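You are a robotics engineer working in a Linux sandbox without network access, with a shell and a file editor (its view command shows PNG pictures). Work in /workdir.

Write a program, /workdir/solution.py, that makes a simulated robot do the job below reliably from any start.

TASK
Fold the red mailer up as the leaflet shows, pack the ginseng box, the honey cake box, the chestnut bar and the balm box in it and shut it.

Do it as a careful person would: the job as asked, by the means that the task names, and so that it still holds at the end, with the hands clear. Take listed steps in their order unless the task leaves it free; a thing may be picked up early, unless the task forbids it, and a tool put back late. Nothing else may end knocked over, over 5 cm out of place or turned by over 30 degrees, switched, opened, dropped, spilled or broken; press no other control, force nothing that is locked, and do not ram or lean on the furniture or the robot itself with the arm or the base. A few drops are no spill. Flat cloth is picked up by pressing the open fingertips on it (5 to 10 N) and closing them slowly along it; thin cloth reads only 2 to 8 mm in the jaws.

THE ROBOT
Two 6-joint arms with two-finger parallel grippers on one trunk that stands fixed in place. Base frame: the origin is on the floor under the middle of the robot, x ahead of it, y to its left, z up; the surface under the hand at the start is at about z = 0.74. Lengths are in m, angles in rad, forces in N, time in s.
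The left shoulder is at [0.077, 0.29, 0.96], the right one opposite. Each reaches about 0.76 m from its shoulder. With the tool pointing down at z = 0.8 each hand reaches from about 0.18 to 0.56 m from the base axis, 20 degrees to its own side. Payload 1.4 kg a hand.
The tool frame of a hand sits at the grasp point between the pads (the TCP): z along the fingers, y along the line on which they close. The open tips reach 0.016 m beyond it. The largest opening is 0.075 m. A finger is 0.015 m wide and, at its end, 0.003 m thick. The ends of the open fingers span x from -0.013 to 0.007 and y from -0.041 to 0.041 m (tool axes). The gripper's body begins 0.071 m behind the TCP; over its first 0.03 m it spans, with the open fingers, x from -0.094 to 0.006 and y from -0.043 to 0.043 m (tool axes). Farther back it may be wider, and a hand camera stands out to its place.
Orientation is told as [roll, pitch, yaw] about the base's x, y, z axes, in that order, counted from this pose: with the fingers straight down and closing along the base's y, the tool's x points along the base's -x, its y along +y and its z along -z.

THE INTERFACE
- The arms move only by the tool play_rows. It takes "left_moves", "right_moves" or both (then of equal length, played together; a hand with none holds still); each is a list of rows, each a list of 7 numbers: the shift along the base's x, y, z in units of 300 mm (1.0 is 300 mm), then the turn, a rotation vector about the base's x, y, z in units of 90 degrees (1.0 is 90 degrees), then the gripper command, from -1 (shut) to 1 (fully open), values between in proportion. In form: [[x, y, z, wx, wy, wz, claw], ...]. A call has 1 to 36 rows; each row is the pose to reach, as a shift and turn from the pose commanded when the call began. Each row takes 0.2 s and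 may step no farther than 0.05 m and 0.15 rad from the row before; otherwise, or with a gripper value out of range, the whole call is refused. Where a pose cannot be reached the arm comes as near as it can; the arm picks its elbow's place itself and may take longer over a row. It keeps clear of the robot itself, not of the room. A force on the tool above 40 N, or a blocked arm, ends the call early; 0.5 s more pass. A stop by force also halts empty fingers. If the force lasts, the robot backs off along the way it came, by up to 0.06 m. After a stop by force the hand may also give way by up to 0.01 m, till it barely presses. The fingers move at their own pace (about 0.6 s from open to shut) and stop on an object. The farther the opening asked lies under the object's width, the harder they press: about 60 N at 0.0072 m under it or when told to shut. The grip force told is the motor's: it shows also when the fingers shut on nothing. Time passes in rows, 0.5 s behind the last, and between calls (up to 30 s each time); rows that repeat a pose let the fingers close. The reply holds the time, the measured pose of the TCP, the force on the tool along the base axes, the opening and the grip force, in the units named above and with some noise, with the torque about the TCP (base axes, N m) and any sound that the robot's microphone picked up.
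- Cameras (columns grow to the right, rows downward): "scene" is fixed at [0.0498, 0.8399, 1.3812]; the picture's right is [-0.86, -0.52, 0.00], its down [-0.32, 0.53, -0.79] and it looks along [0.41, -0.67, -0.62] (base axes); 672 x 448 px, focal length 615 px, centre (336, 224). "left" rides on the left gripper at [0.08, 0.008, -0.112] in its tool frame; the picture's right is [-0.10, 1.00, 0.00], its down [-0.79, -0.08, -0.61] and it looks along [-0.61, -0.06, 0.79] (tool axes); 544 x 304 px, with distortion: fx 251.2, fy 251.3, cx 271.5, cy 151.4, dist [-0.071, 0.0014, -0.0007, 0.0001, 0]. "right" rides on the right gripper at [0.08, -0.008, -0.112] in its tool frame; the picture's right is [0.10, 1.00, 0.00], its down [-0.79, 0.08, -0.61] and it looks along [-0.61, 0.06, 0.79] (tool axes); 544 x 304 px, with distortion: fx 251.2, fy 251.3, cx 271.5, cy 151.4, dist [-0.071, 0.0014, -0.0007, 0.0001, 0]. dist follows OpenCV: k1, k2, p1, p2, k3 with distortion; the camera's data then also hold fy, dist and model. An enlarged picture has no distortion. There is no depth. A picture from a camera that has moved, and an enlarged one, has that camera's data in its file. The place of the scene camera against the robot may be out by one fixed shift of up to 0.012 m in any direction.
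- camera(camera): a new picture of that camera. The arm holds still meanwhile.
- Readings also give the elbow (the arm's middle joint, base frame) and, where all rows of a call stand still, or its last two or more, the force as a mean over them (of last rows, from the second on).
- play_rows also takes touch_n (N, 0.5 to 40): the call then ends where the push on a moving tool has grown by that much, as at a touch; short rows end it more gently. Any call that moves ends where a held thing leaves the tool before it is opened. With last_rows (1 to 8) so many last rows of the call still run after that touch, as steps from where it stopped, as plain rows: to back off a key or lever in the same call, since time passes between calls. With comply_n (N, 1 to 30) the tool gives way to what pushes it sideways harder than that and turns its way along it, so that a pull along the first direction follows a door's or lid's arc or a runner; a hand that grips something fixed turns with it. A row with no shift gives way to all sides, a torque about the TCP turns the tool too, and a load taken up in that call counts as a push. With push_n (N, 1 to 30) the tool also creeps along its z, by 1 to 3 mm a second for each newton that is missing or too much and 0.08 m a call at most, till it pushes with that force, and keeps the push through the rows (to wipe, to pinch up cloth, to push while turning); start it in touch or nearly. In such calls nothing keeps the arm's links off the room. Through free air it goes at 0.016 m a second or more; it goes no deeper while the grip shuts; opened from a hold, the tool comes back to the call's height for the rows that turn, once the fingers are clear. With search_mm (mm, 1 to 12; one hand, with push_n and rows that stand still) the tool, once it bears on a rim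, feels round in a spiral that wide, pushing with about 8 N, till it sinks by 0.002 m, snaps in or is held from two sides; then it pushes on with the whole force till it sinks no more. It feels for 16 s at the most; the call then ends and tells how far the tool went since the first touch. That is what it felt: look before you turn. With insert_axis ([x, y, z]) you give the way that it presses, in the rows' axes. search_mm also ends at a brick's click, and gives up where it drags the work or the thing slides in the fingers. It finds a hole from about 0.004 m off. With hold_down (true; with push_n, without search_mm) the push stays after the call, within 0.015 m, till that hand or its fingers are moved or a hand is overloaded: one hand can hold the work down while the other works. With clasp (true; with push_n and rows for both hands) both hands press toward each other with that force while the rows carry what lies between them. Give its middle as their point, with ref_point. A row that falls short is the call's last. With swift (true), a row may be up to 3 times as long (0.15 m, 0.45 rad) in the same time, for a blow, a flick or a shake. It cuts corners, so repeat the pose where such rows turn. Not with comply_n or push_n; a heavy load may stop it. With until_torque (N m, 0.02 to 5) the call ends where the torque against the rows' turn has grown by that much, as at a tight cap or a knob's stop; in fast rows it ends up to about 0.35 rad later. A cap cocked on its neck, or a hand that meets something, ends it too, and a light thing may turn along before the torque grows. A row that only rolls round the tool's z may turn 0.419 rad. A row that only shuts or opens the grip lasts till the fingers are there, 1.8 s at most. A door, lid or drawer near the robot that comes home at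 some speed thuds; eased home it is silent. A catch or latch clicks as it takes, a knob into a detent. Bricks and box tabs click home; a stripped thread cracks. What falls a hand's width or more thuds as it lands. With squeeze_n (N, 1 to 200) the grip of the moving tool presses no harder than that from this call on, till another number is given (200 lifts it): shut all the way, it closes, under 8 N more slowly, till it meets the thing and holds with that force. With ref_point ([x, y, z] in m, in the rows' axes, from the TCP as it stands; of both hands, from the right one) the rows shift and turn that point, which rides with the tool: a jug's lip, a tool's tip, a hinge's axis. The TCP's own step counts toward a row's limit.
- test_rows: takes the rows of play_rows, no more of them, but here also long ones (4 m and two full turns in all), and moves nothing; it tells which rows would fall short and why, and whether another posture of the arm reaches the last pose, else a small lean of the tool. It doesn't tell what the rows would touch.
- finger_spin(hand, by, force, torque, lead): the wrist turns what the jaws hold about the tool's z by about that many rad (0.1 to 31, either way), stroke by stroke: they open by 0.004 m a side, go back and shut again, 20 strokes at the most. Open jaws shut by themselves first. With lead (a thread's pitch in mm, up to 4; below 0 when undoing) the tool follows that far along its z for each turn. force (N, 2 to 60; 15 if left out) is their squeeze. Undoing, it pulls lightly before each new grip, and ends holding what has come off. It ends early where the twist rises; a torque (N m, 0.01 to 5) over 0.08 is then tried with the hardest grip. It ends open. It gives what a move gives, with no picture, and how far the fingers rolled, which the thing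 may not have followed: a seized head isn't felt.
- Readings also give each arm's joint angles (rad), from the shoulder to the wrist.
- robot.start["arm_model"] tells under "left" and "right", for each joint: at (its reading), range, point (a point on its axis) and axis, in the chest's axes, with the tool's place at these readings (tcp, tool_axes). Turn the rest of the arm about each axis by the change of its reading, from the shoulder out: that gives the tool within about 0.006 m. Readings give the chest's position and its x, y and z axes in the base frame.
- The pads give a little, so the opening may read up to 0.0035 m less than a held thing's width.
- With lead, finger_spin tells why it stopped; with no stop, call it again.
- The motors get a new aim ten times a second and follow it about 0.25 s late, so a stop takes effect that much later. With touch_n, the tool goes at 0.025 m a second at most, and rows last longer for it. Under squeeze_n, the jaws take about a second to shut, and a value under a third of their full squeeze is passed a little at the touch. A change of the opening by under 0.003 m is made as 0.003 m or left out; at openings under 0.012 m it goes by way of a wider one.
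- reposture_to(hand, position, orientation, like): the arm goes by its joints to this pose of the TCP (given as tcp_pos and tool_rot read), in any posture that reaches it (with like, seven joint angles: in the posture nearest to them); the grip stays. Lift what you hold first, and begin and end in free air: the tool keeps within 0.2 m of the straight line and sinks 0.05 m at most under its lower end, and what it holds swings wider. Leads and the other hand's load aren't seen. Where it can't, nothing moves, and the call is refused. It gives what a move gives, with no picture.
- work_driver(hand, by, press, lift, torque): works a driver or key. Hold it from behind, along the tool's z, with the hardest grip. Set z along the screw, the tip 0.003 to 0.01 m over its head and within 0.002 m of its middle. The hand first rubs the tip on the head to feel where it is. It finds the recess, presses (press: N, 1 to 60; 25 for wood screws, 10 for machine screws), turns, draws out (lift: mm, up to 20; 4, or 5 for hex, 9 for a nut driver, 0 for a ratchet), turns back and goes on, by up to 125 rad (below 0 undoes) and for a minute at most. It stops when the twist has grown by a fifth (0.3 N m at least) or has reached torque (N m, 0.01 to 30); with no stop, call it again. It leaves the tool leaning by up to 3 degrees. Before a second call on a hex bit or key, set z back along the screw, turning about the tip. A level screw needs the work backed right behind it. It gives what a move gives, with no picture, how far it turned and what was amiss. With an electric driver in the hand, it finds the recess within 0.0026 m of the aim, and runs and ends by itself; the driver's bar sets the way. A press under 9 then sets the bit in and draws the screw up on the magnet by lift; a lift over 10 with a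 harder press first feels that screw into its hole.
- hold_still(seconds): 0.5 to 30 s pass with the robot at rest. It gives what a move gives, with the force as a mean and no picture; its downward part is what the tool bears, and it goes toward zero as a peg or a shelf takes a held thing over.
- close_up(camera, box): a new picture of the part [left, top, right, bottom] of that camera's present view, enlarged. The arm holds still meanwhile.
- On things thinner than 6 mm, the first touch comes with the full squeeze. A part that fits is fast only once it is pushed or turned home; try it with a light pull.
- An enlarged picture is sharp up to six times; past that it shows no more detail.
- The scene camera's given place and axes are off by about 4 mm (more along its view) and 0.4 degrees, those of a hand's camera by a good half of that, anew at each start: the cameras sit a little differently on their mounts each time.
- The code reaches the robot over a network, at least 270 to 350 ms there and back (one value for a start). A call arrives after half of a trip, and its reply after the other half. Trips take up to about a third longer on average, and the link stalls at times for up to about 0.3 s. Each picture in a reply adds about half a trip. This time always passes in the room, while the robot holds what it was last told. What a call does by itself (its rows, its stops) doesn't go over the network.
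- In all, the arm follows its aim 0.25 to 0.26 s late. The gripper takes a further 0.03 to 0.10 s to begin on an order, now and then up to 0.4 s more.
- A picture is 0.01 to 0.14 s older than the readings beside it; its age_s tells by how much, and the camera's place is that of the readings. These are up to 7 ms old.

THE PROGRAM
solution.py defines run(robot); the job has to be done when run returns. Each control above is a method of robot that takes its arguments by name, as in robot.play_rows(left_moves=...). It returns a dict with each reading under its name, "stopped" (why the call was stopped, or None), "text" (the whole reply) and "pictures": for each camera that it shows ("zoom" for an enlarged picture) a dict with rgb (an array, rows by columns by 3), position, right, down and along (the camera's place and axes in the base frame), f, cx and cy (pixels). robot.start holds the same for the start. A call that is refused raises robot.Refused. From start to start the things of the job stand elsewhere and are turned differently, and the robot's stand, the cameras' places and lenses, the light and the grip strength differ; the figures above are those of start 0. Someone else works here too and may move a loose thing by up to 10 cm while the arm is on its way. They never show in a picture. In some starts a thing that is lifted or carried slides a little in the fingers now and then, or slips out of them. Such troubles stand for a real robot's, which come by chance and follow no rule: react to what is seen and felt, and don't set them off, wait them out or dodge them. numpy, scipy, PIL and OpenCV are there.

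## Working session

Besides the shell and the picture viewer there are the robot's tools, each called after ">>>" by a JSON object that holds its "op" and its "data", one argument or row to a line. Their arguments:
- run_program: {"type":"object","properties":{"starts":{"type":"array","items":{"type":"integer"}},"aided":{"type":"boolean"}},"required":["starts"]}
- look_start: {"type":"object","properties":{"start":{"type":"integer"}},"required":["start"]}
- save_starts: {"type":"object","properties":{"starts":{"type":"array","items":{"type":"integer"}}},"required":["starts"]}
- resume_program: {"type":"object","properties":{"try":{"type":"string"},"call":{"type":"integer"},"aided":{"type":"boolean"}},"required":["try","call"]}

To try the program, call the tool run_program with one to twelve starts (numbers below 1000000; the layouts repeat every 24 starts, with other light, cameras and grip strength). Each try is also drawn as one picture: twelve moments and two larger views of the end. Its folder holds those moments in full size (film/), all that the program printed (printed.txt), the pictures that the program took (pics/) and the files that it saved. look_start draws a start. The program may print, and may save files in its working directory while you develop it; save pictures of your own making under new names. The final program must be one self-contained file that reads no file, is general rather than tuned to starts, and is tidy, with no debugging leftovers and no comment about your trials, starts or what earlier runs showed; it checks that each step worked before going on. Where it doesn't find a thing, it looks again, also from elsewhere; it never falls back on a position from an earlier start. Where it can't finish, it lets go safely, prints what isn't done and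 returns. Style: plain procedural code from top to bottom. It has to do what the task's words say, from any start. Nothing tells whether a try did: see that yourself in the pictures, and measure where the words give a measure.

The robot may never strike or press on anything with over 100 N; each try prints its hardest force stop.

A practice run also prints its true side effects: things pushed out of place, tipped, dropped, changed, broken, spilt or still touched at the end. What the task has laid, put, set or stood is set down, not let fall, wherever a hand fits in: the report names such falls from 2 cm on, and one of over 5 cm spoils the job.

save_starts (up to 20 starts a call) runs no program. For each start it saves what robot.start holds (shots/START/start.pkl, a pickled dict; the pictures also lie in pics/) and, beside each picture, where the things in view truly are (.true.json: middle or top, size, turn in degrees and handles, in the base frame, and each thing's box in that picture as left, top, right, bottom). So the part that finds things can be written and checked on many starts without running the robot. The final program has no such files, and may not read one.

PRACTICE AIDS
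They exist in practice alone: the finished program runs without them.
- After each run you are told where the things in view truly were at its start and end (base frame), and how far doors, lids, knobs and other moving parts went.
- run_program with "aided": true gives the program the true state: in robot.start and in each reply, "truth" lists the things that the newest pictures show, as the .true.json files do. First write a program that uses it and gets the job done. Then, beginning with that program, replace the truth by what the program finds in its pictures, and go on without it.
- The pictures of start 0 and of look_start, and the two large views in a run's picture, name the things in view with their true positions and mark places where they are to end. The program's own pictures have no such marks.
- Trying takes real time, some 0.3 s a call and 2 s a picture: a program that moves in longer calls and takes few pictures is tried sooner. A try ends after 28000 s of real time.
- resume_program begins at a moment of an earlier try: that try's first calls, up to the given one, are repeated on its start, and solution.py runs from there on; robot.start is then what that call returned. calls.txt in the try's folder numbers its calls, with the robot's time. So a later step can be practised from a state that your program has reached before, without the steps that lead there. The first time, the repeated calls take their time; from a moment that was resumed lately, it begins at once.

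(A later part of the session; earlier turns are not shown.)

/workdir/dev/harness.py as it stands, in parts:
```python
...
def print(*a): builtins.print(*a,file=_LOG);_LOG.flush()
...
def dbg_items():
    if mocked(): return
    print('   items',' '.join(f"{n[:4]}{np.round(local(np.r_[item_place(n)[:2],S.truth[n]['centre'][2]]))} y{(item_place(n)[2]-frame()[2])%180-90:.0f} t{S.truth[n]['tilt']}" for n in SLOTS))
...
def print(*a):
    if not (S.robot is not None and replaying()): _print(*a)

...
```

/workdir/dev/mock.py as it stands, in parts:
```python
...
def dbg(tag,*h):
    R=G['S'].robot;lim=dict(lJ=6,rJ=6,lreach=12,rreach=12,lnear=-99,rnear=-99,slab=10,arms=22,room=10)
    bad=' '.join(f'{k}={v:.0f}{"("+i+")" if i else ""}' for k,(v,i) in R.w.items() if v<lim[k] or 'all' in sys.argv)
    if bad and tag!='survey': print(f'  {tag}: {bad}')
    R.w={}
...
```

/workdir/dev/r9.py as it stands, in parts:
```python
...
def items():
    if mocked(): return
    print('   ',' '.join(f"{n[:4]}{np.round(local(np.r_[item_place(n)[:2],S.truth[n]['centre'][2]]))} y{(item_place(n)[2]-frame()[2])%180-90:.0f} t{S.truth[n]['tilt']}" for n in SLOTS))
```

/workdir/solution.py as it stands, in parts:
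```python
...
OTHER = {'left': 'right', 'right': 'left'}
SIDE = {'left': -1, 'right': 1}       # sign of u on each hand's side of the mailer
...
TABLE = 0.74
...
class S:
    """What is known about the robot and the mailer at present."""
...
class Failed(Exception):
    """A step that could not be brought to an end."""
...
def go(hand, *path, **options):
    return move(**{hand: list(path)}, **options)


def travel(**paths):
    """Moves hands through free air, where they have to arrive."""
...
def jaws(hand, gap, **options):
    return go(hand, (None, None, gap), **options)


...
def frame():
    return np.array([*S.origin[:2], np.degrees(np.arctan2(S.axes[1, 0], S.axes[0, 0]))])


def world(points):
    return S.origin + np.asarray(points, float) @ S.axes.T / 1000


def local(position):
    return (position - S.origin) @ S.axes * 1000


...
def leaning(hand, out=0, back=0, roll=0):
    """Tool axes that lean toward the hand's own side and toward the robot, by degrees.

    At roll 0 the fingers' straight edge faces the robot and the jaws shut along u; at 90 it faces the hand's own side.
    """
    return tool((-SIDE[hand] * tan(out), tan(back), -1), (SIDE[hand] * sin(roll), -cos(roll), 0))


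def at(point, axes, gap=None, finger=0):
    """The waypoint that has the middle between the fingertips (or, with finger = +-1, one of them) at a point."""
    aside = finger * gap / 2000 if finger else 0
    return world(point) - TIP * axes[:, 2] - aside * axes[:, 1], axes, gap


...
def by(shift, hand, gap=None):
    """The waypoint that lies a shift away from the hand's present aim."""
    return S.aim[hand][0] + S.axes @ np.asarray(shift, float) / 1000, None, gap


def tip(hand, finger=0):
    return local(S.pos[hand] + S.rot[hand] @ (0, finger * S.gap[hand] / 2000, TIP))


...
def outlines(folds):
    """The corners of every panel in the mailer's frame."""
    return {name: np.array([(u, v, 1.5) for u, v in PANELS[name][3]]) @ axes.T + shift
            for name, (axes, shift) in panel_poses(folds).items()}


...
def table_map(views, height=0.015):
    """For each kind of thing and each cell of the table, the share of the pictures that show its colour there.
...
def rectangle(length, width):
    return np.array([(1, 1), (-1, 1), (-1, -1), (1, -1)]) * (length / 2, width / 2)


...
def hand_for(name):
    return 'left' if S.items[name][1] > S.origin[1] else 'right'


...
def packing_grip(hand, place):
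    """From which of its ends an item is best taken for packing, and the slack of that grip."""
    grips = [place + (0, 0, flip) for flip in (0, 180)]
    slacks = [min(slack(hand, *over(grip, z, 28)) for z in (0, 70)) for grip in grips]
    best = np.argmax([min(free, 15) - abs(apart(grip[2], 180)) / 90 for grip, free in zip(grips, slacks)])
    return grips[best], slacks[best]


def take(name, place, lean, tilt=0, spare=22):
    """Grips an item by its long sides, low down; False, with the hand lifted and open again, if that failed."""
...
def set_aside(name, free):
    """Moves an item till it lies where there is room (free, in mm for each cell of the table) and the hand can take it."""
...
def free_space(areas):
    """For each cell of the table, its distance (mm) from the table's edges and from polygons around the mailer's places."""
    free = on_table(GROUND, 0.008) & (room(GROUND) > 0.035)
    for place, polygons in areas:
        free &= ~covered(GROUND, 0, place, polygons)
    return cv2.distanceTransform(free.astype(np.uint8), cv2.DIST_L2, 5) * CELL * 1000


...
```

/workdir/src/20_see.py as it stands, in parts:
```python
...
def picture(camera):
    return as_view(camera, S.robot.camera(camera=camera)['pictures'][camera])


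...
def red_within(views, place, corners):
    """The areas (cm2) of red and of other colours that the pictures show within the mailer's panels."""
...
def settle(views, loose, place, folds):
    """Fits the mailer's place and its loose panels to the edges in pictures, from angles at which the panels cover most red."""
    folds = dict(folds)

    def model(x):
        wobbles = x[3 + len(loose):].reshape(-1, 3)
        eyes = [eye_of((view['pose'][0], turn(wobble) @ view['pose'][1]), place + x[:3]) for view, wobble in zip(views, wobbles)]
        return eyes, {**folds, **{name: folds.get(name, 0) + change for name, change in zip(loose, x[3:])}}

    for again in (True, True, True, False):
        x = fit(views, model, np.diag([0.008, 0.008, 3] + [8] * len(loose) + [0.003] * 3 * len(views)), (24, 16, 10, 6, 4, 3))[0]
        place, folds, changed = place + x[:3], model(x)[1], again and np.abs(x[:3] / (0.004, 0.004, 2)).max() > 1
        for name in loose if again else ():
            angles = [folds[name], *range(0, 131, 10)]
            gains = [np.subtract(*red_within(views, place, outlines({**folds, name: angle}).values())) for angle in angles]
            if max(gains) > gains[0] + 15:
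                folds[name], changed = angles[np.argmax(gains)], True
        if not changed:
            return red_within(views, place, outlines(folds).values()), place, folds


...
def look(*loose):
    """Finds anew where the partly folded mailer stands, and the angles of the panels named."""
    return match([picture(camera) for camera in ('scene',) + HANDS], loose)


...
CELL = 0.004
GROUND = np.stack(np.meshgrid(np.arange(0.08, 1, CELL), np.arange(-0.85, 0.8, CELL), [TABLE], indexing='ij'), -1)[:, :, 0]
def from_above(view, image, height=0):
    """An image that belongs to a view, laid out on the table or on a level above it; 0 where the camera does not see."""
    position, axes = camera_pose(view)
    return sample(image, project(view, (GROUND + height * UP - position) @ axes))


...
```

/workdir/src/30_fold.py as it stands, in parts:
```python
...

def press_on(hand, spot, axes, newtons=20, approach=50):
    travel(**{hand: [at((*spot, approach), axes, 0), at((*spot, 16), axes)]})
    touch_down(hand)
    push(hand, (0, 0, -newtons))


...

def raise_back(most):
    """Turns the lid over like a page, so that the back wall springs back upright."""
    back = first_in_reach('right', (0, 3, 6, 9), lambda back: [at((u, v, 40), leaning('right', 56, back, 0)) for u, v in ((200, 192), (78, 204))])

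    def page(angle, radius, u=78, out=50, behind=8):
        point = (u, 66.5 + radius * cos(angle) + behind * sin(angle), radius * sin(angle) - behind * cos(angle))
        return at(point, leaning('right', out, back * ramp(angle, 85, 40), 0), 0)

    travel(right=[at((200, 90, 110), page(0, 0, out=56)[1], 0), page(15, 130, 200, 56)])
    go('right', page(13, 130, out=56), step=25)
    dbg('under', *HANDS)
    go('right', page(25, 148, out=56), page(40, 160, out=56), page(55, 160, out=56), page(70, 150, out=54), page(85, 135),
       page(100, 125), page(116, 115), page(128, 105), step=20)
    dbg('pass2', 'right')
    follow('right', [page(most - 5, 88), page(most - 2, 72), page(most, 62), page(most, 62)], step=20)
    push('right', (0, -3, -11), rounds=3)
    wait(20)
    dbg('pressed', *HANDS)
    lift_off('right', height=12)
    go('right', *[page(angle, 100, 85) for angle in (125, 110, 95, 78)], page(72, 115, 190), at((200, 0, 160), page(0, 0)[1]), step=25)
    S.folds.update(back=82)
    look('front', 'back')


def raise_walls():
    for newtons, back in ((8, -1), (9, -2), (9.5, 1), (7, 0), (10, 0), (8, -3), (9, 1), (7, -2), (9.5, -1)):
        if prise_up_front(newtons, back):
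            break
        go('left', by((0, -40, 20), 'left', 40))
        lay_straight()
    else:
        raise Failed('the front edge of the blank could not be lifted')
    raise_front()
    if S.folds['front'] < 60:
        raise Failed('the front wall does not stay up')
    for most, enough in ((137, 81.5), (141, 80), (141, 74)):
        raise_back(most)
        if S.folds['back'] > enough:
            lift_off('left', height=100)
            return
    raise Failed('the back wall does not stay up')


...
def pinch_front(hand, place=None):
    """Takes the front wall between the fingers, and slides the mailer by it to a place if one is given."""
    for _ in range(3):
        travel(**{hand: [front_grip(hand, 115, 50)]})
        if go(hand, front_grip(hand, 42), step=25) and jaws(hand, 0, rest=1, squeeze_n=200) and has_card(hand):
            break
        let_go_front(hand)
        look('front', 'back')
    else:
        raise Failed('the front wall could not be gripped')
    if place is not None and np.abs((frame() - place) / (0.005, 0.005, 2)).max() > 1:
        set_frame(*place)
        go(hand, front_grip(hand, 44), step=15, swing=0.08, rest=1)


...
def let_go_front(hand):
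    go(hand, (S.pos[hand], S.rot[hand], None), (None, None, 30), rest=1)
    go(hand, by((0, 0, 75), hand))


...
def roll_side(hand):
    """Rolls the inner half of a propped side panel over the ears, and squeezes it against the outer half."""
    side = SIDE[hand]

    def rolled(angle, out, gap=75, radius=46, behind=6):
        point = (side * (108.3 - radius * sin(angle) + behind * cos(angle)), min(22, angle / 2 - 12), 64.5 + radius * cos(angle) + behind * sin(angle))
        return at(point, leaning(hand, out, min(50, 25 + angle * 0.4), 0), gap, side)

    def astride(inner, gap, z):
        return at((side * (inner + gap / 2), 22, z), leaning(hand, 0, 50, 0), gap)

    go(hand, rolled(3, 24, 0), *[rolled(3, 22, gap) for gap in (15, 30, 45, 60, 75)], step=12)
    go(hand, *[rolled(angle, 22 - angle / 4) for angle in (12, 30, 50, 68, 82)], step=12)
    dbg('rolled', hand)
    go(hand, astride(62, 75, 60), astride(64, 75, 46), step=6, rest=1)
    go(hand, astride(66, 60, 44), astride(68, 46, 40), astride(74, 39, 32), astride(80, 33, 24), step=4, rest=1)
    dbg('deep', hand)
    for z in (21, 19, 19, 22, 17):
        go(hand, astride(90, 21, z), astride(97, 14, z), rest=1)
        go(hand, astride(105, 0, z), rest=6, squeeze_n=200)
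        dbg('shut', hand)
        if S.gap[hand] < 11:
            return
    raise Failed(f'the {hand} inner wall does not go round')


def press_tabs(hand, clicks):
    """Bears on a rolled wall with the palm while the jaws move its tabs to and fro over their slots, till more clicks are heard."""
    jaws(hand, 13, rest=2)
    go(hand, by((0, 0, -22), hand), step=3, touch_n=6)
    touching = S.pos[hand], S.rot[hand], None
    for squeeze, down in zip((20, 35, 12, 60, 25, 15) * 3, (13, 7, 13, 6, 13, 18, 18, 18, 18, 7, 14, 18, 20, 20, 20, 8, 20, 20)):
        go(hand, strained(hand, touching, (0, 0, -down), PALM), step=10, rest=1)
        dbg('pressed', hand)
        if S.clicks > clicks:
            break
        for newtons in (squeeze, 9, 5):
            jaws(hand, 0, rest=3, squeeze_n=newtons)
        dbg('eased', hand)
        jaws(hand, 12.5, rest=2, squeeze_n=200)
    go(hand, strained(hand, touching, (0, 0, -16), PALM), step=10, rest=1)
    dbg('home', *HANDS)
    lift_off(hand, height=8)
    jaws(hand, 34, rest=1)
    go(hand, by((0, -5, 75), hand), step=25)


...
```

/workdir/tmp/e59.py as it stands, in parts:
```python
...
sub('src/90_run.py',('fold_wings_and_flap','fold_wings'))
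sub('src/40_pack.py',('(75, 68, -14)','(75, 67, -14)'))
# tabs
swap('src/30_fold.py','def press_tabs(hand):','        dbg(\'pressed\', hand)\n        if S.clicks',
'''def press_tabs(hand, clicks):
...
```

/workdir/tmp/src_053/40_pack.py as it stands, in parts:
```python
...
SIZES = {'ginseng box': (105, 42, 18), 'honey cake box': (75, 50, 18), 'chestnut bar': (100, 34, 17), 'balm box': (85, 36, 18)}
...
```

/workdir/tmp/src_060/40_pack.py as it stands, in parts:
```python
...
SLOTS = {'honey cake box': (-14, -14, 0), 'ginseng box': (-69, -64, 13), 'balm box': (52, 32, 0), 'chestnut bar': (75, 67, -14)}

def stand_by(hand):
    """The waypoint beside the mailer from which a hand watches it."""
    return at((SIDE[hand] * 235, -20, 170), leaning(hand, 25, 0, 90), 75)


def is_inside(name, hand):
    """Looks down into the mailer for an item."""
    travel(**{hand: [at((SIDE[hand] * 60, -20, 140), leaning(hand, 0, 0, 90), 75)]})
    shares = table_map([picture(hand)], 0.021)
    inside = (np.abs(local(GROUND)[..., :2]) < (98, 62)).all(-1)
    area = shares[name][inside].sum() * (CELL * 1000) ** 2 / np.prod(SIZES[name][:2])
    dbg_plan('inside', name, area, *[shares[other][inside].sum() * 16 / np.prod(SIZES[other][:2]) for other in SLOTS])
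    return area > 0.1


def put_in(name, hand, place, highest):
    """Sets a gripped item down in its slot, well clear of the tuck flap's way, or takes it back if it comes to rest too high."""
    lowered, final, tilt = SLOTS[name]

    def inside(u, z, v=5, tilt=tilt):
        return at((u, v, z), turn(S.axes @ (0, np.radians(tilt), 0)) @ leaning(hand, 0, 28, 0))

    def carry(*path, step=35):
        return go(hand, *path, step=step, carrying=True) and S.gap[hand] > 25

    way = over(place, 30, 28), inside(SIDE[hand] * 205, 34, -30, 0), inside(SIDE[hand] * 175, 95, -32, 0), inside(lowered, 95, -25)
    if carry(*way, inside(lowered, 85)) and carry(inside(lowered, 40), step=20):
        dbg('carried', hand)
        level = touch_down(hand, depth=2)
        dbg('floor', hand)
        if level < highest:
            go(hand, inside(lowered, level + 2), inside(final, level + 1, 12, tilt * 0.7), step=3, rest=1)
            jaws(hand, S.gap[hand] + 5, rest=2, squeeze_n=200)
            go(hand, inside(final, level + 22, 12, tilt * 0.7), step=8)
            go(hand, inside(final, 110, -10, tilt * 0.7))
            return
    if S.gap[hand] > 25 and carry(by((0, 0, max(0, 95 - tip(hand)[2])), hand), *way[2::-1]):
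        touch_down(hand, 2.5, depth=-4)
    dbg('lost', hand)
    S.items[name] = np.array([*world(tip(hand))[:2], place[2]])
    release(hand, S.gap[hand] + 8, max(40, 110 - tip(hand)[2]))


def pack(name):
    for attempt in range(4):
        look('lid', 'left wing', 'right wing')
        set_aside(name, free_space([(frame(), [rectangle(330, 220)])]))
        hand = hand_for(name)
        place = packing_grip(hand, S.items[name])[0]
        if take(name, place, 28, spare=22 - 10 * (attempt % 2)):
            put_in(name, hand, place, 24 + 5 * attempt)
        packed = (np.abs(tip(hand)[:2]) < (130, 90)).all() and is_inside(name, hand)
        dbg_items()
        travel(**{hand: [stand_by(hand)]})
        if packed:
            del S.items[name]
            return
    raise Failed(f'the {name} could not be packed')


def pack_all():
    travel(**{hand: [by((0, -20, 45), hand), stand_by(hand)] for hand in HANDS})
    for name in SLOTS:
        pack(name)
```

View /workdir/tmp/m.png

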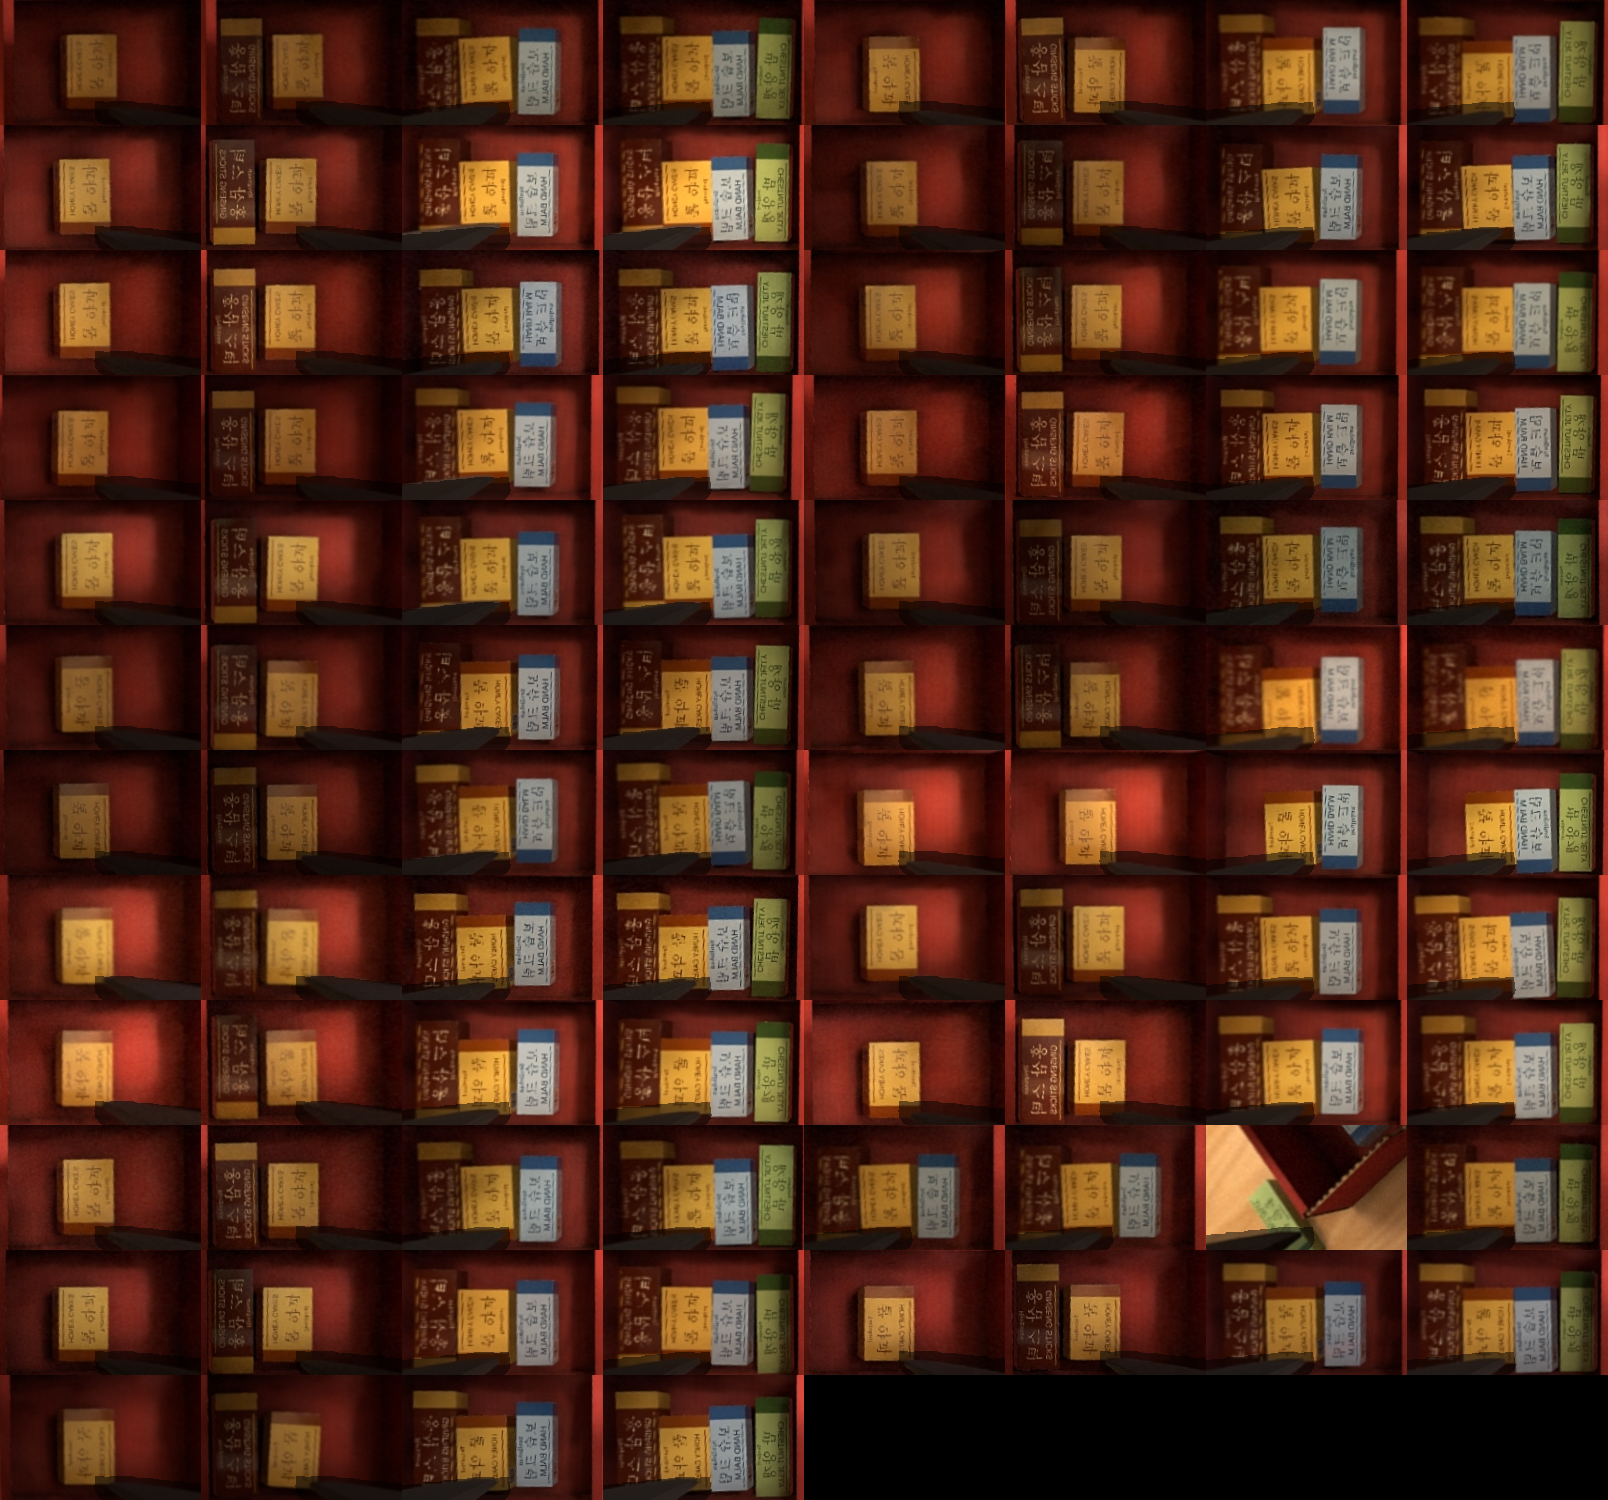

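```bash
cd /workdir; cp solution.py tmp/final_v1.py; cp -r src tmp/src_v1; python3 - <<'E'
def rep(f,a,b):
    s=open(f).read();assert s.count(a)==1,(f,a,s.count(a));open(f,'w').write(s.replace(a,b))
rep('src/20_see.py',"""            gains = [np.subtract(*red_within(views, place, outlines({**folds, name: angle}).values())) for angle in angles]
""","""            red, other = np.transpose([red_within(views, place, outlines({**folds, name: angle}).values()) for angle in angles])
            gains = red - other - 2 * (other - other[0]).clip(0)
""")
rep('src/30_fold.py',"""    if S.folds['front'] < 60:
        raise Failed('the front wall does not stay up')
""","""    if not front_stands():
        raise Failed('the front wall does not stay up')
""")
rep('src/30_fold.py',"""def raise_back(most):
""","""def front_stands():
    \"\"\"Whether the front wall has stayed up; in doubt, the right hand looks along it from the side.\"\"\"
    if S.folds['front'] < 60:
        travel(right=[stand_by('right')])
        S.folds['front'] = 82
        look('front', 'back')
    return S.folds['front'] > 60


def raise_back(most):
""")
sb='''def stand_by(hand):
    """The waypoint beside the mailer from which a hand watches it."""
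    return at((SIDE[hand] * 235, -20, 170), leaning(hand, 25, 0, 90), 75)


'''
rep('src/40_pack.py',sb,'')
rep('src/30_fold.py',"def press_on(",sb+"def press_on(")
s=open('src/40_pack.py').read();a=s.index('def is_inside');b=s.index('def put_in')
s=s[:a]+'''def is_inside(name, hand):
    """Looks down into the mailer for an item. The ginseng box is coloured like card in the shade, so it is known by its print."""
    travel(**{hand: [at((SIDE[hand] * 60, -20, 140), leaning(hand, 0, 0, 90), 75)]})
    view, cells = picture(hand), local(GROUND)
    if name == 'ginseng box':
        red, green, _ = np.moveaxis(from_above(view, view['rgb'] * view['clear'][..., None], 0.021), -1, 0)
        seen = (green > 0.52 * red) & (red > 35) & (cells[..., 0] < SLOTS[name][1] + 12)
    else:
        seen = table_map([view], 0.021)[name]
    area = seen[(np.abs(cells[..., :2]) < (98, 62)).all(-1)].sum() * (CELL * 1000) ** 2
    return area > 0.1 * np.prod(SIZES[name][:2])


'''+s[b:]
a=s.index('def pack(name)');b=s.index('def pack_all')
s=s[:a]+'''def shift_mailer(hand, place):
    """Slides the open mailer to a place by its front wall."""
    pinch_front(hand, place)
    let_go_front(hand)
    travel(**{hand: [by((0, -20, 45), hand), stand_by(hand)]})
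    travel(**{OTHER[hand]: [stand_by(OTHER[hand])]})
    look('lid', 'left wing', 'right wing')


def pack(name):
    """Packs an item. Where it has fallen against the mailer, the mailer is drawn aside meanwhile to make room for the fingers."""
    home = None
    for attempt in range(5):
        look('lid', 'left wing', 'right wing')
        hand = hand_for(name)
        if home is None and (np.abs(local((*S.items[name][:2], TABLE))[:2]) < (170, 120)).all():
            home = frame()
            shift_mailer(OTHER[hand], home + (0, 0.07 * SIDE[hand], 0))
        set_aside(name, free_space([(frame(), [rectangle(330, 220)])]))
        hand = hand_for(name)
        place = packing_grip(hand, S.items[name])[0]
        if take(name, place, 28, spare=22 - 10 * (attempt % 2)):
            put_in(name, hand, place, 24 + 4 * attempt)
        packed = (np.abs(tip(hand)[:2]) < (130, 90)).all() and is_inside(name, hand)
        dbg_items()
        travel(**{hand: [stand_by(hand)]})
        if packed:
            del S.items[name]
            if home is not None:
                shift_mailer(OTHER[hand], home)
            return
    raise Failed(f'the {name} could not be packed')


'''+s[b:]
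open('src/40_pack.py','w').write(s)
E
cat > dev/r11.py <<'E'
_pack=pack;_shift=shift_mailer;_fs=front_stands
def pack(name):
    if name in('ginseng box','chestnut bar'):
        S.items[name]=np.array([*world((SIDE[hand_for(name)]*135,-45,0))[:2],frame()[2]+90]);f=frame()
    _pack(name);dbg('packed '+name)
def shift_mailer(h,p):
    _shift(h,p);dbg('shift '+h);builtins.print('shift',h,np.round(p,3))
def front_stands():
    dbg('before');S.folds['front']=0;r=_fs();dbg('second look');return r
E
time N=60 ./b.sh dev/r11.py 6 14 18 2; ./final.sh
```

```text
layout 6
shift right [  0.4  -0.1 -88. ]
  shift right: lJ=5(j4)
shift right [  0.4  -0.  -88. ]
shift left [  0.4   0.1 -88. ]
shift left [  0.4  -0.  -88. ]
  time 940 cpu 29 [ 412.  -20. -102.] [ 394.  -20. -100.]
layout 14
shift right [  0.4  -0.1 -88. ]
shift right [  0.4  -0.  -88. ]
shift left [  0.4   0.1 -88. ]
shift left [  0.4  -0.  -88. ]
  time 948 cpu 33 [ 420.  -20. -102.] [ 378.  -20. -100.]
layout 18
  10: slab=6(l2)
shift right [  0.4  -0.1 -88. ]
shift right [  0.4  -0.  -88. ]
shift left [  0.4   0.1 -88. ]
shift left [  0.4  -0.  -88. ]
  time 964 cpu 36 [ 400.  -85. -102.] [ 378.  -55. -100.]
layout 2
  10: slab=6(l2)
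shift right [  0.4  -0.1 -88. ]
shift right [  0.4  -0.  -88. ]
shift left [  0.4   0.1 -88. ]
shift left [  0.4  -0.  -88. ]
  time 950 cpu 31 [ 400.  -20. -102.] [ 378.  -20. -100.]
 1732 11479 85858 solution.py
unused ['run'] dups []
  UNDEFINED in lift_off {'height'}
  UNDEFINED in put_in {'step'}
longest 158
real	2m9.817s
user	2m8.345s
sys	0m0.893s
```

>>> {"op": "run_program", "data": {
  "starts": [126,134,138]
}}

```text
start 126: the program ran to its end; ended at 1106 s after 506 calls; force stops 0; side effects: none; picture: runs/064_start126/film.png
truly, at the start (base frame, m): red mailer middle [0.454, -0.11, 0.741], turned -108.0 degrees; ginseng box middle [0.532, 0.359, 0.749], turned -130.0 degrees; red mailer inside top [0.458, -0.111, 0.743], turned -108.0 degrees; honey cake box middle [0.616, 0.18, 0.749], turned 103.0 degrees; chestnut bar middle [0.49, -0.419, 0.748], turned 160.0 degrees; balm box middle [0.649, -0.443, 0.749], turned 120.0 degrees; red mailer right front ear middle [0.321, -0.208, 0.741], turned to -0.0 degrees (shut 90.0, open 0.0); red mailer right outer wall middle [0.411, -0.243, 0.741], turned to 0.0 degrees (shut 90.0, open 0.0); red mailer right wall top middle [0.401, -0.276, 0.741], turned to 0.0 degrees (shut 90.0, open 0.0); red mailer right inner wall middle [0.39, -0.309, 0.741], turned to 0.0 degrees (shut 90.0, open 0.0); red mailer front wall middle [0.361, -0.08, 0.741], turned to 0.0 degrees (shut 90.0, open 0.0); red mailer right back ear middle [0.505, -0.268, 0.741], turned to 0.0 degrees (shut 90.0, open 0.0); red mailer back wall middle [0.548, -0.14, 0.741], turned to -0.0 degrees (shut 90.0, open 0.0); red mailer right lid wing middle [0.604, -0.285, 0.741], turned to 0.0 degrees (shut 90.0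, open 0.0); red mailer left front ear middle [0.404, 0.048, 0.741], turned to -0.0 degrees (shut 90.0, open 0.0); red mailer left outer wall middle [0.497, 0.023, 0.741], turned to 0.0 degrees (shut 90.0, open 0.0)
truly, at the end (base frame, m): red mailer left wall top middle [0.414, 0.115, 0.805], turned to 87.8 degrees (shut 90.0, open 0.0); red mailer right wall top middle [0.396, -0.094, 0.805], turned to 89.4 degrees (shut 90.0, open 0.0); red mailer left outer wall middle [0.415, 0.118, 0.773], turned to 89.6 degrees (shut 90.0, open 0.0); red mailer left inner wall middle [0.414, 0.111, 0.774], turned to 91.5 degrees (shut 90.0, open 0.0); red mailer left lid wing middle [0.413, 0.107, 0.779], turned to 91.0 degrees (shut 90.0, open 0.0); red mailer right outer wall middle [0.395, -0.098, 0.773], turned to 89.6 degrees (shut 90.0, open 0.0); red mailer right inner wall middle [0.396, -0.091, 0.774], turned to 90.0 degrees (shut 90.0, open 0.0); red mailer right lid wing middle [0.396, -0.087, 0.779], turned to 89.1 degrees (shut 90.0, open 0.0); red mailer front wall middle [0.338, 0.016, 0.773], turned to 89.3 degrees (shut 90.0, open 0.0); red mailer tuck flap middle [0.342, 0.016, 0.772], turned to 88.4 degrees (shut 90.0, open 0.0); red mailer lid middle [0.406, 0.01, 0.802], turned to 91.2 degrees (shut 90.0, open 0.0); red mailer back wall middle [0.471, 0.004, 0.773], turned to 90.9 degrees (shut 90.0, open 0.0)
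truly, parts that move: red mailer right front ear turns from 90 (shut) to 0 (open) degrees: -0 at the start, -6.6 to 149.3 on the way, 89.6 at the end; red mailer right outer wall turns from 90 (shut) to 0 (open) degrees: 0 at the start, 0 to 90.4 on the way, 89.6 at the end; red mailer right wall top turns from 90 (shut) to 0 (open) degrees: 0 at the start, -0.1 to 99.5 on the way, 89.4 at the end; red mailer right inner wall turns from 90 (shut) to 0 (open) degrees: 0 at the start, 0 to 108.5 on the way, 90 at the end; red mailer front wall turns from 90 (shut) to 0 (open) degrees: 0 at the start, 0 to 138 on the way, 89.3 at the end; red mailer right back ear turns from 90 (shut) to 0 (open) degrees: 0 at the start, -26 to 152.3 on the way, 89.6 at the end; red mailer back wall turns from 90 (shut) to 0 (open) degrees: -0 at the start, -0 to 91.2 on the way, 90.9 at the end; red mailer right lid wing turns from 90 (shut) to 0 (open) degrees: 0 at the start, -10.1 to 147.1 on the way, 89.1 at the end
The mailer is folded, packed and shut.

start 134: the program ran to its end; ended at 1141 s after 527 calls; force stops 0; side effects: none; picture: runs/064_start134/film.png
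truly, at the start (base frame, m): red mailer middle [0.371, -0.005, 0.741], turned -87.0 degrees; ginseng box middle [0.35, 0.323, 0.749], turned 115.0 degrees; red mailer inside top [0.374, -0.004, 0.743], turned -87.0 degrees; honey cake box middle [0.474, 0.348, 0.749], turned -3.0 degrees; chestnut bar middle [0.419, -0.356, 0.748], turned -17.0 degrees; balm box middle [0.591, -0.282, 0.749], turned -93.0 degrees; red mailer left front ear middle [0.267, 0.125, 0.741], turned to -0.0 degrees (shut 90.0, open 0.0); red mailer left wall top middle [0.361, 0.17, 0.741], turned to 0.0 degrees (shut 90.0, open 0.0); red mailer left outer wall middle [0.363, 0.135, 0.741], turned to 0.0 degrees (shut 90.0, open 0.0); red mailer left inner wall middle [0.359, 0.204, 0.741], turned to 0.0 degrees (shut 90.0, open 0.0); red mailer right front ear middle [0.281, -0.144, 0.741], turned to -0.0 degrees (shut 90.0, open 0.0); red mailer front wall middle [0.273, -0.01, 0.741], turned to 0.0 degrees (shut 90.0, open 0.0); red mailer right outer wall middle [0.378, -0.144, 0.741], turned to 0.0 degrees (shut 90.0, open 0.0); red mailer left back ear middle [0.46, 0.135, 0.741], turned to 0.0 degrees (shut 90.0, open 0.0); red mailer right wall top middle [0.38, -0.179, 0.741], turned to 0.0 degrees (shut 90.0, open 0.0); red mailer right inner wall middle [0.382, -0.214, 0.741], turned to 0.0 degrees (shut 90.0, open 0.0)
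truly, at the end (base frame, m): red mailer left wall top middle [0.39, 0.108, 0.805], turned to 89.7 degrees (shut 90.0, open 0.0); red mailer right wall top middle [0.369, -0.101, 0.805], turned to 90.0 degrees (shut 90.0, open 0.0); red mailer left outer wall middle [0.39, 0.112, 0.773], turned to 89.6 degrees (shut 90.0, open 0.0); red mailer left lid wing middle [0.389, 0.101, 0.779], turned to 89.1 degrees (shut 90.0, open 0.0); red mailer left inner wall middle [0.389, 0.105, 0.774], turned to 89.6 degrees (shut 90.0, open 0.0); red mailer right outer wall middle [0.369, -0.104, 0.773], turned to 89.6 degrees (shut 90.0, open 0.0); red mailer right inner wall middle [0.369, -0.097, 0.773], turned to 89.3 degrees (shut 90.0, open 0.0); red mailer right lid wing middle [0.37, -0.093, 0.779], turned to 90.2 degrees (shut 90.0, open 0.0); green lead middle [0.397, -0.625, 0.743]; green plug middle [0.503, -0.599, 0.746], turned -90.0 degrees; red mailer lid middle [0.38, 0.004, 0.802], turned to 91.5 degrees (shut 90.0, open 0.0); red mailer front wall middle [0.313, 0.01, 0.773], turned to 89.4 degrees (shut 90.0, open 0.0); red mailer tuck flap middle [0.316, 0.01, 0.772], turned to 88.0 degrees (shut 90.0, open 0.0); mailer leaflet middle [0.691, 0.368, 0.873], turned -90.0 degrees; red plug middle [0.398, -0.691, 0.746], turned -90.0 degrees; green plug middle [0.503, -0.651, 0.746], turned -90.0 degrees
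truly, parts that move: red mailer left front ear turns from 90 (shut) to 0 (open) degrees: -0 at the start, -8.6 to 153 on the way, 89.6 at the end; red mailer left wall top turns from 90 (shut) to 0 (open) degrees: 0 at the start, -0.1 to 99.3 on the way, 89.7 at the end; red mailer left outer wall turns from 90 (shut) to 0 (open) degrees: 0 at the start, -0.1 to 90.4 on the way, 89.6 at the end; red mailer left inner wall turns from 90 (shut) to 0 (open) degrees: 0 at the start, 0 to 109 on the way, 89.6 at the end; red mailer right front ear turns from 90 (shut) to 0 (open) degrees: -0 at the start, -8.6 to 91.2 on the way, 89.6 at the end; red mailer front wall turns from 90 (shut) to 0 (open) degrees: 0 at the start, 0 to 139 on the way, 89.4 at the end; red mailer right outer wall turns from 90 (shut) to 0 (open) degrees: 0 at the start, 0 to 90.4 on the way, 89.6 at the end; red mailer left back ear turns from 90 (shut) to 0 (open) degrees: 0 at the start, -25.1 to 148.5 on the way, 89.6 at the end
The mailer is folded, packed and shut.

start 138: the program ran to its end; ended at 1100 s after 523 calls; force stops 0; side effects: none; picture: runs/064_start138/film.png
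truly, at the start (base frame, m): red mailer middle [0.317, -0.143, 0.741], turned -85.0 degrees; ginseng box middle [0.324, 0.3, 0.749], turned 167.0 degrees; red mailer inside top [0.321, -0.142, 0.743], turned -85.0 degrees; honey cake box middle [0.441, 0.139, 0.749], turned 179.0 degrees; chestnut bar middle [0.555, -0.375, 0.748], turned -54.0 degrees; balm box middle [0.381, -0.444, 0.749], turned 13.0 degrees; red mailer left inner wall middle [0.3, 0.066, 0.741], turned to 0.0 degrees (shut 90.0, open 0.0); red mailer left wall top middle [0.303, 0.031, 0.741], turned to 0.0 degrees (shut 90.0, open 0.0); red mailer right outer wall middle [0.329, -0.282, 0.741], turned to 0.0 degrees (shut 90.0, open 0.0); red mailer right wall top middle [0.331, -0.317, 0.741], turned to 0.0 degrees (shut 90.0, open 0.0); red mailer left outer wall middle [0.305, -0.003, 0.741], turned to 0.0 degrees (shut 90.0, open 0.0); red mailer right inner wall middle [0.334, -0.351, 0.741], turned to 0.0 degrees (shut 90.0, open 0.0); red mailer right front ear middle [0.232, -0.285, 0.741], turned to -0.0 degrees (shut 90.0, open 0.0); red mailer left front ear middle [0.209, -0.016, 0.741], turned to -0.0 degrees (shut 90.0, open 0.0); red mailer right back ear middle [0.425, -0.269, 0.741], turned to 0.0 degrees (shut 90.0, open 0.0); red mailer left back ear middle [0.402, 0.0, 0.741], turned to 0.0 degrees (shut 90.0, open 0.0)
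truly, at the end (base frame, m): red mailer middle [0.38, -0.009, 0.741], turned -87.0 degrees; ginseng box middle [0.341, 0.323, 0.749], turned 167.0 degrees; red mailer inside top [0.384, -0.009, 0.743], turned -87.0 degrees; honey cake box middle [0.435, 0.383, 0.749], turned 164.0 degrees; chestnut bar middle [0.535, -0.403, 0.748], turned -54.0 degrees; balm box middle [0.381, -0.444, 0.749], turned 13.0 degrees; red mailer right lid wing middle [0.459, -0.125, 0.871], turned to -1.1 degrees (shut 90.0, open 0.0); red mailer left lid wing middle [0.444, 0.116, 0.871], turned to 1.1 degrees (shut 90.0, open 0.0); red mailer right wall top middle [0.386, -0.114, 0.806], turned to 69.4 degrees (shut 90.0, open 0.0); red mailer right front ear middle [0.349, -0.116, 0.772], turned to 89.6 degrees (shut 90.0, open 0.0); red mailer left wall top middle [0.374, 0.096, 0.805], turned to 84.2 degrees (shut 90.0, open 0.0); red mailer right outer wall middle [0.386, -0.117, 0.773], turned to 89.9 degrees (shut 90.0, open 0.0); red mailer right inner wall middle [0.386, -0.11, 0.776], turned to 109.3 degrees (shut 90.0, open 0.0); red mailer left front ear middle [0.337, 0.094, 0.772], turned to 89.6 degrees (shut 90.0, open 0.0); red mailer left outer wall middle [0.374, 0.1, 0.773], turned to 89.6 degrees (shut 90.0, open 0.0); red mailer right back ear middle [0.423, -0.112, 0.773], turned to 89.6 degrees (shut 90.0, open 0.0)
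truly, parts that move: red mailer left inner wall turns from 90 (shut) to 0 (open) degrees: 0 at the start, 0 to 110.9 on the way, 95.2 at the end; red mailer left wall top turns from 90 (shut) to 0 (open) degrees: 0 at the start, -0.1 to 99 on the way, 84.2 at the end; red mailer right outer wall turns from 90 (shut) to 0 (open) degrees: 0 at the start, 0 to 90.4 on the way, 89.9 at the end; red mailer right wall top turns from 90 (shut) to 0 (open) degrees: 0 at the start, -0.1 to 98.9 on the way, 69.4 at the end; red mailer left outer wall turns from 90 (shut) to 0 (open) degrees: 0 at the start, -0.1 to 90.4 on the way, 89.6 at the end; red mailer right inner wall turns from 90 (shut) to 0 (open) degrees: 0 at the start, 0 to 110.3 on the way, 109.3 at the end; red mailer right front ear turns from 90 (shut) to 0 (open) degrees: -0 at the start, -3 to 151.4 on the way, 89.6 at the end; red mailer left front ear turns from 90 (shut) to 0 (open) degrees: -0 at the start, -3 to 151.2 on the way, 89.6 at the end
Stopped: the right side wall did not lock. Not done: folding and locking the side walls, packing the items, folding the wings and the tuck flap, shutting the lid
```

```bash
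cd /workdir; cp solution.py tmp/final_v2.py; python3 - <<'E'
f='src/30_fold.py';s=open(f).read()
def rep(a,b):
    global s
    assert s.count(a)==1,(a,s.count(a));s=s.replace(a,b)
ast='''    def astride(inner, gap, z):
        return at((side * (inner + gap / 2), 22, z), leaning(hand, 0, 50, 0), gap)

'''
rep(ast,'')
rep('"""Rolls the inner half of a propped side panel over the ears, and squeezes it against the outer half."""','"""Rolls the inner half of a propped side panel over the ears."""')
rep("    go(hand, astride(62, 75, 60),",'\n\ndef squeeze_side(hand):\n    """Takes the jaws astride a rolled side wall and squeezes its inner half against the outer half."""\n'+ast.replace('(side *','(SIDE[hand] *')+"    go(hand, astride(62, 75, 60),")
rep("        press_tabs(hand, clicks)\n","""        for _ in range(3):
            squeeze_side(hand)
            press_tabs(hand, clicks)
            if S.clicks > clicks:
                break
            jaws(hand, 75, rest=1)
""")
open(f,'w').write(s)
E
./final.sh; diff tmp/final_v2.py solution.py
```

```text
 1741 11504 86107 solution.py
unused ['run'] dups []
  UNDEFINED in lift_off {'height'}
  UNDEFINED in put_in {'step'}
longest 158
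1404c1404
<     """Rolls the inner half of a propped side panel over the ears, and squeezes it against the outer half."""
---
>     """Rolls the inner half of a propped side panel over the ears."""
1411,1413d1410
<     def astride(inner, gap, z):
<         return at((side * (inner + gap / 2), 22, z), leaning(hand, 0, 50, 0), gap)
< 
1415a1413,1419
> 
> 
> def squeeze_side(hand):
>     """Takes the jaws astride a rolled side wall and squeezes its inner half against the outer half."""
>     def astride(inner, gap, z):
>         return at((SIDE[hand] * (inner + gap / 2), 22, z), leaning(hand, 0, 50, 0), gap)
> 
1454c1458,1463
<         press_tabs(hand, clicks)
---
>         for _ in range(3):
>             squeeze_side(hand)
>             press_tabs(hand, clicks)
>             if S.clicks > clicks:
>                 break
>             jaws(hand, 75, rest=1)
```

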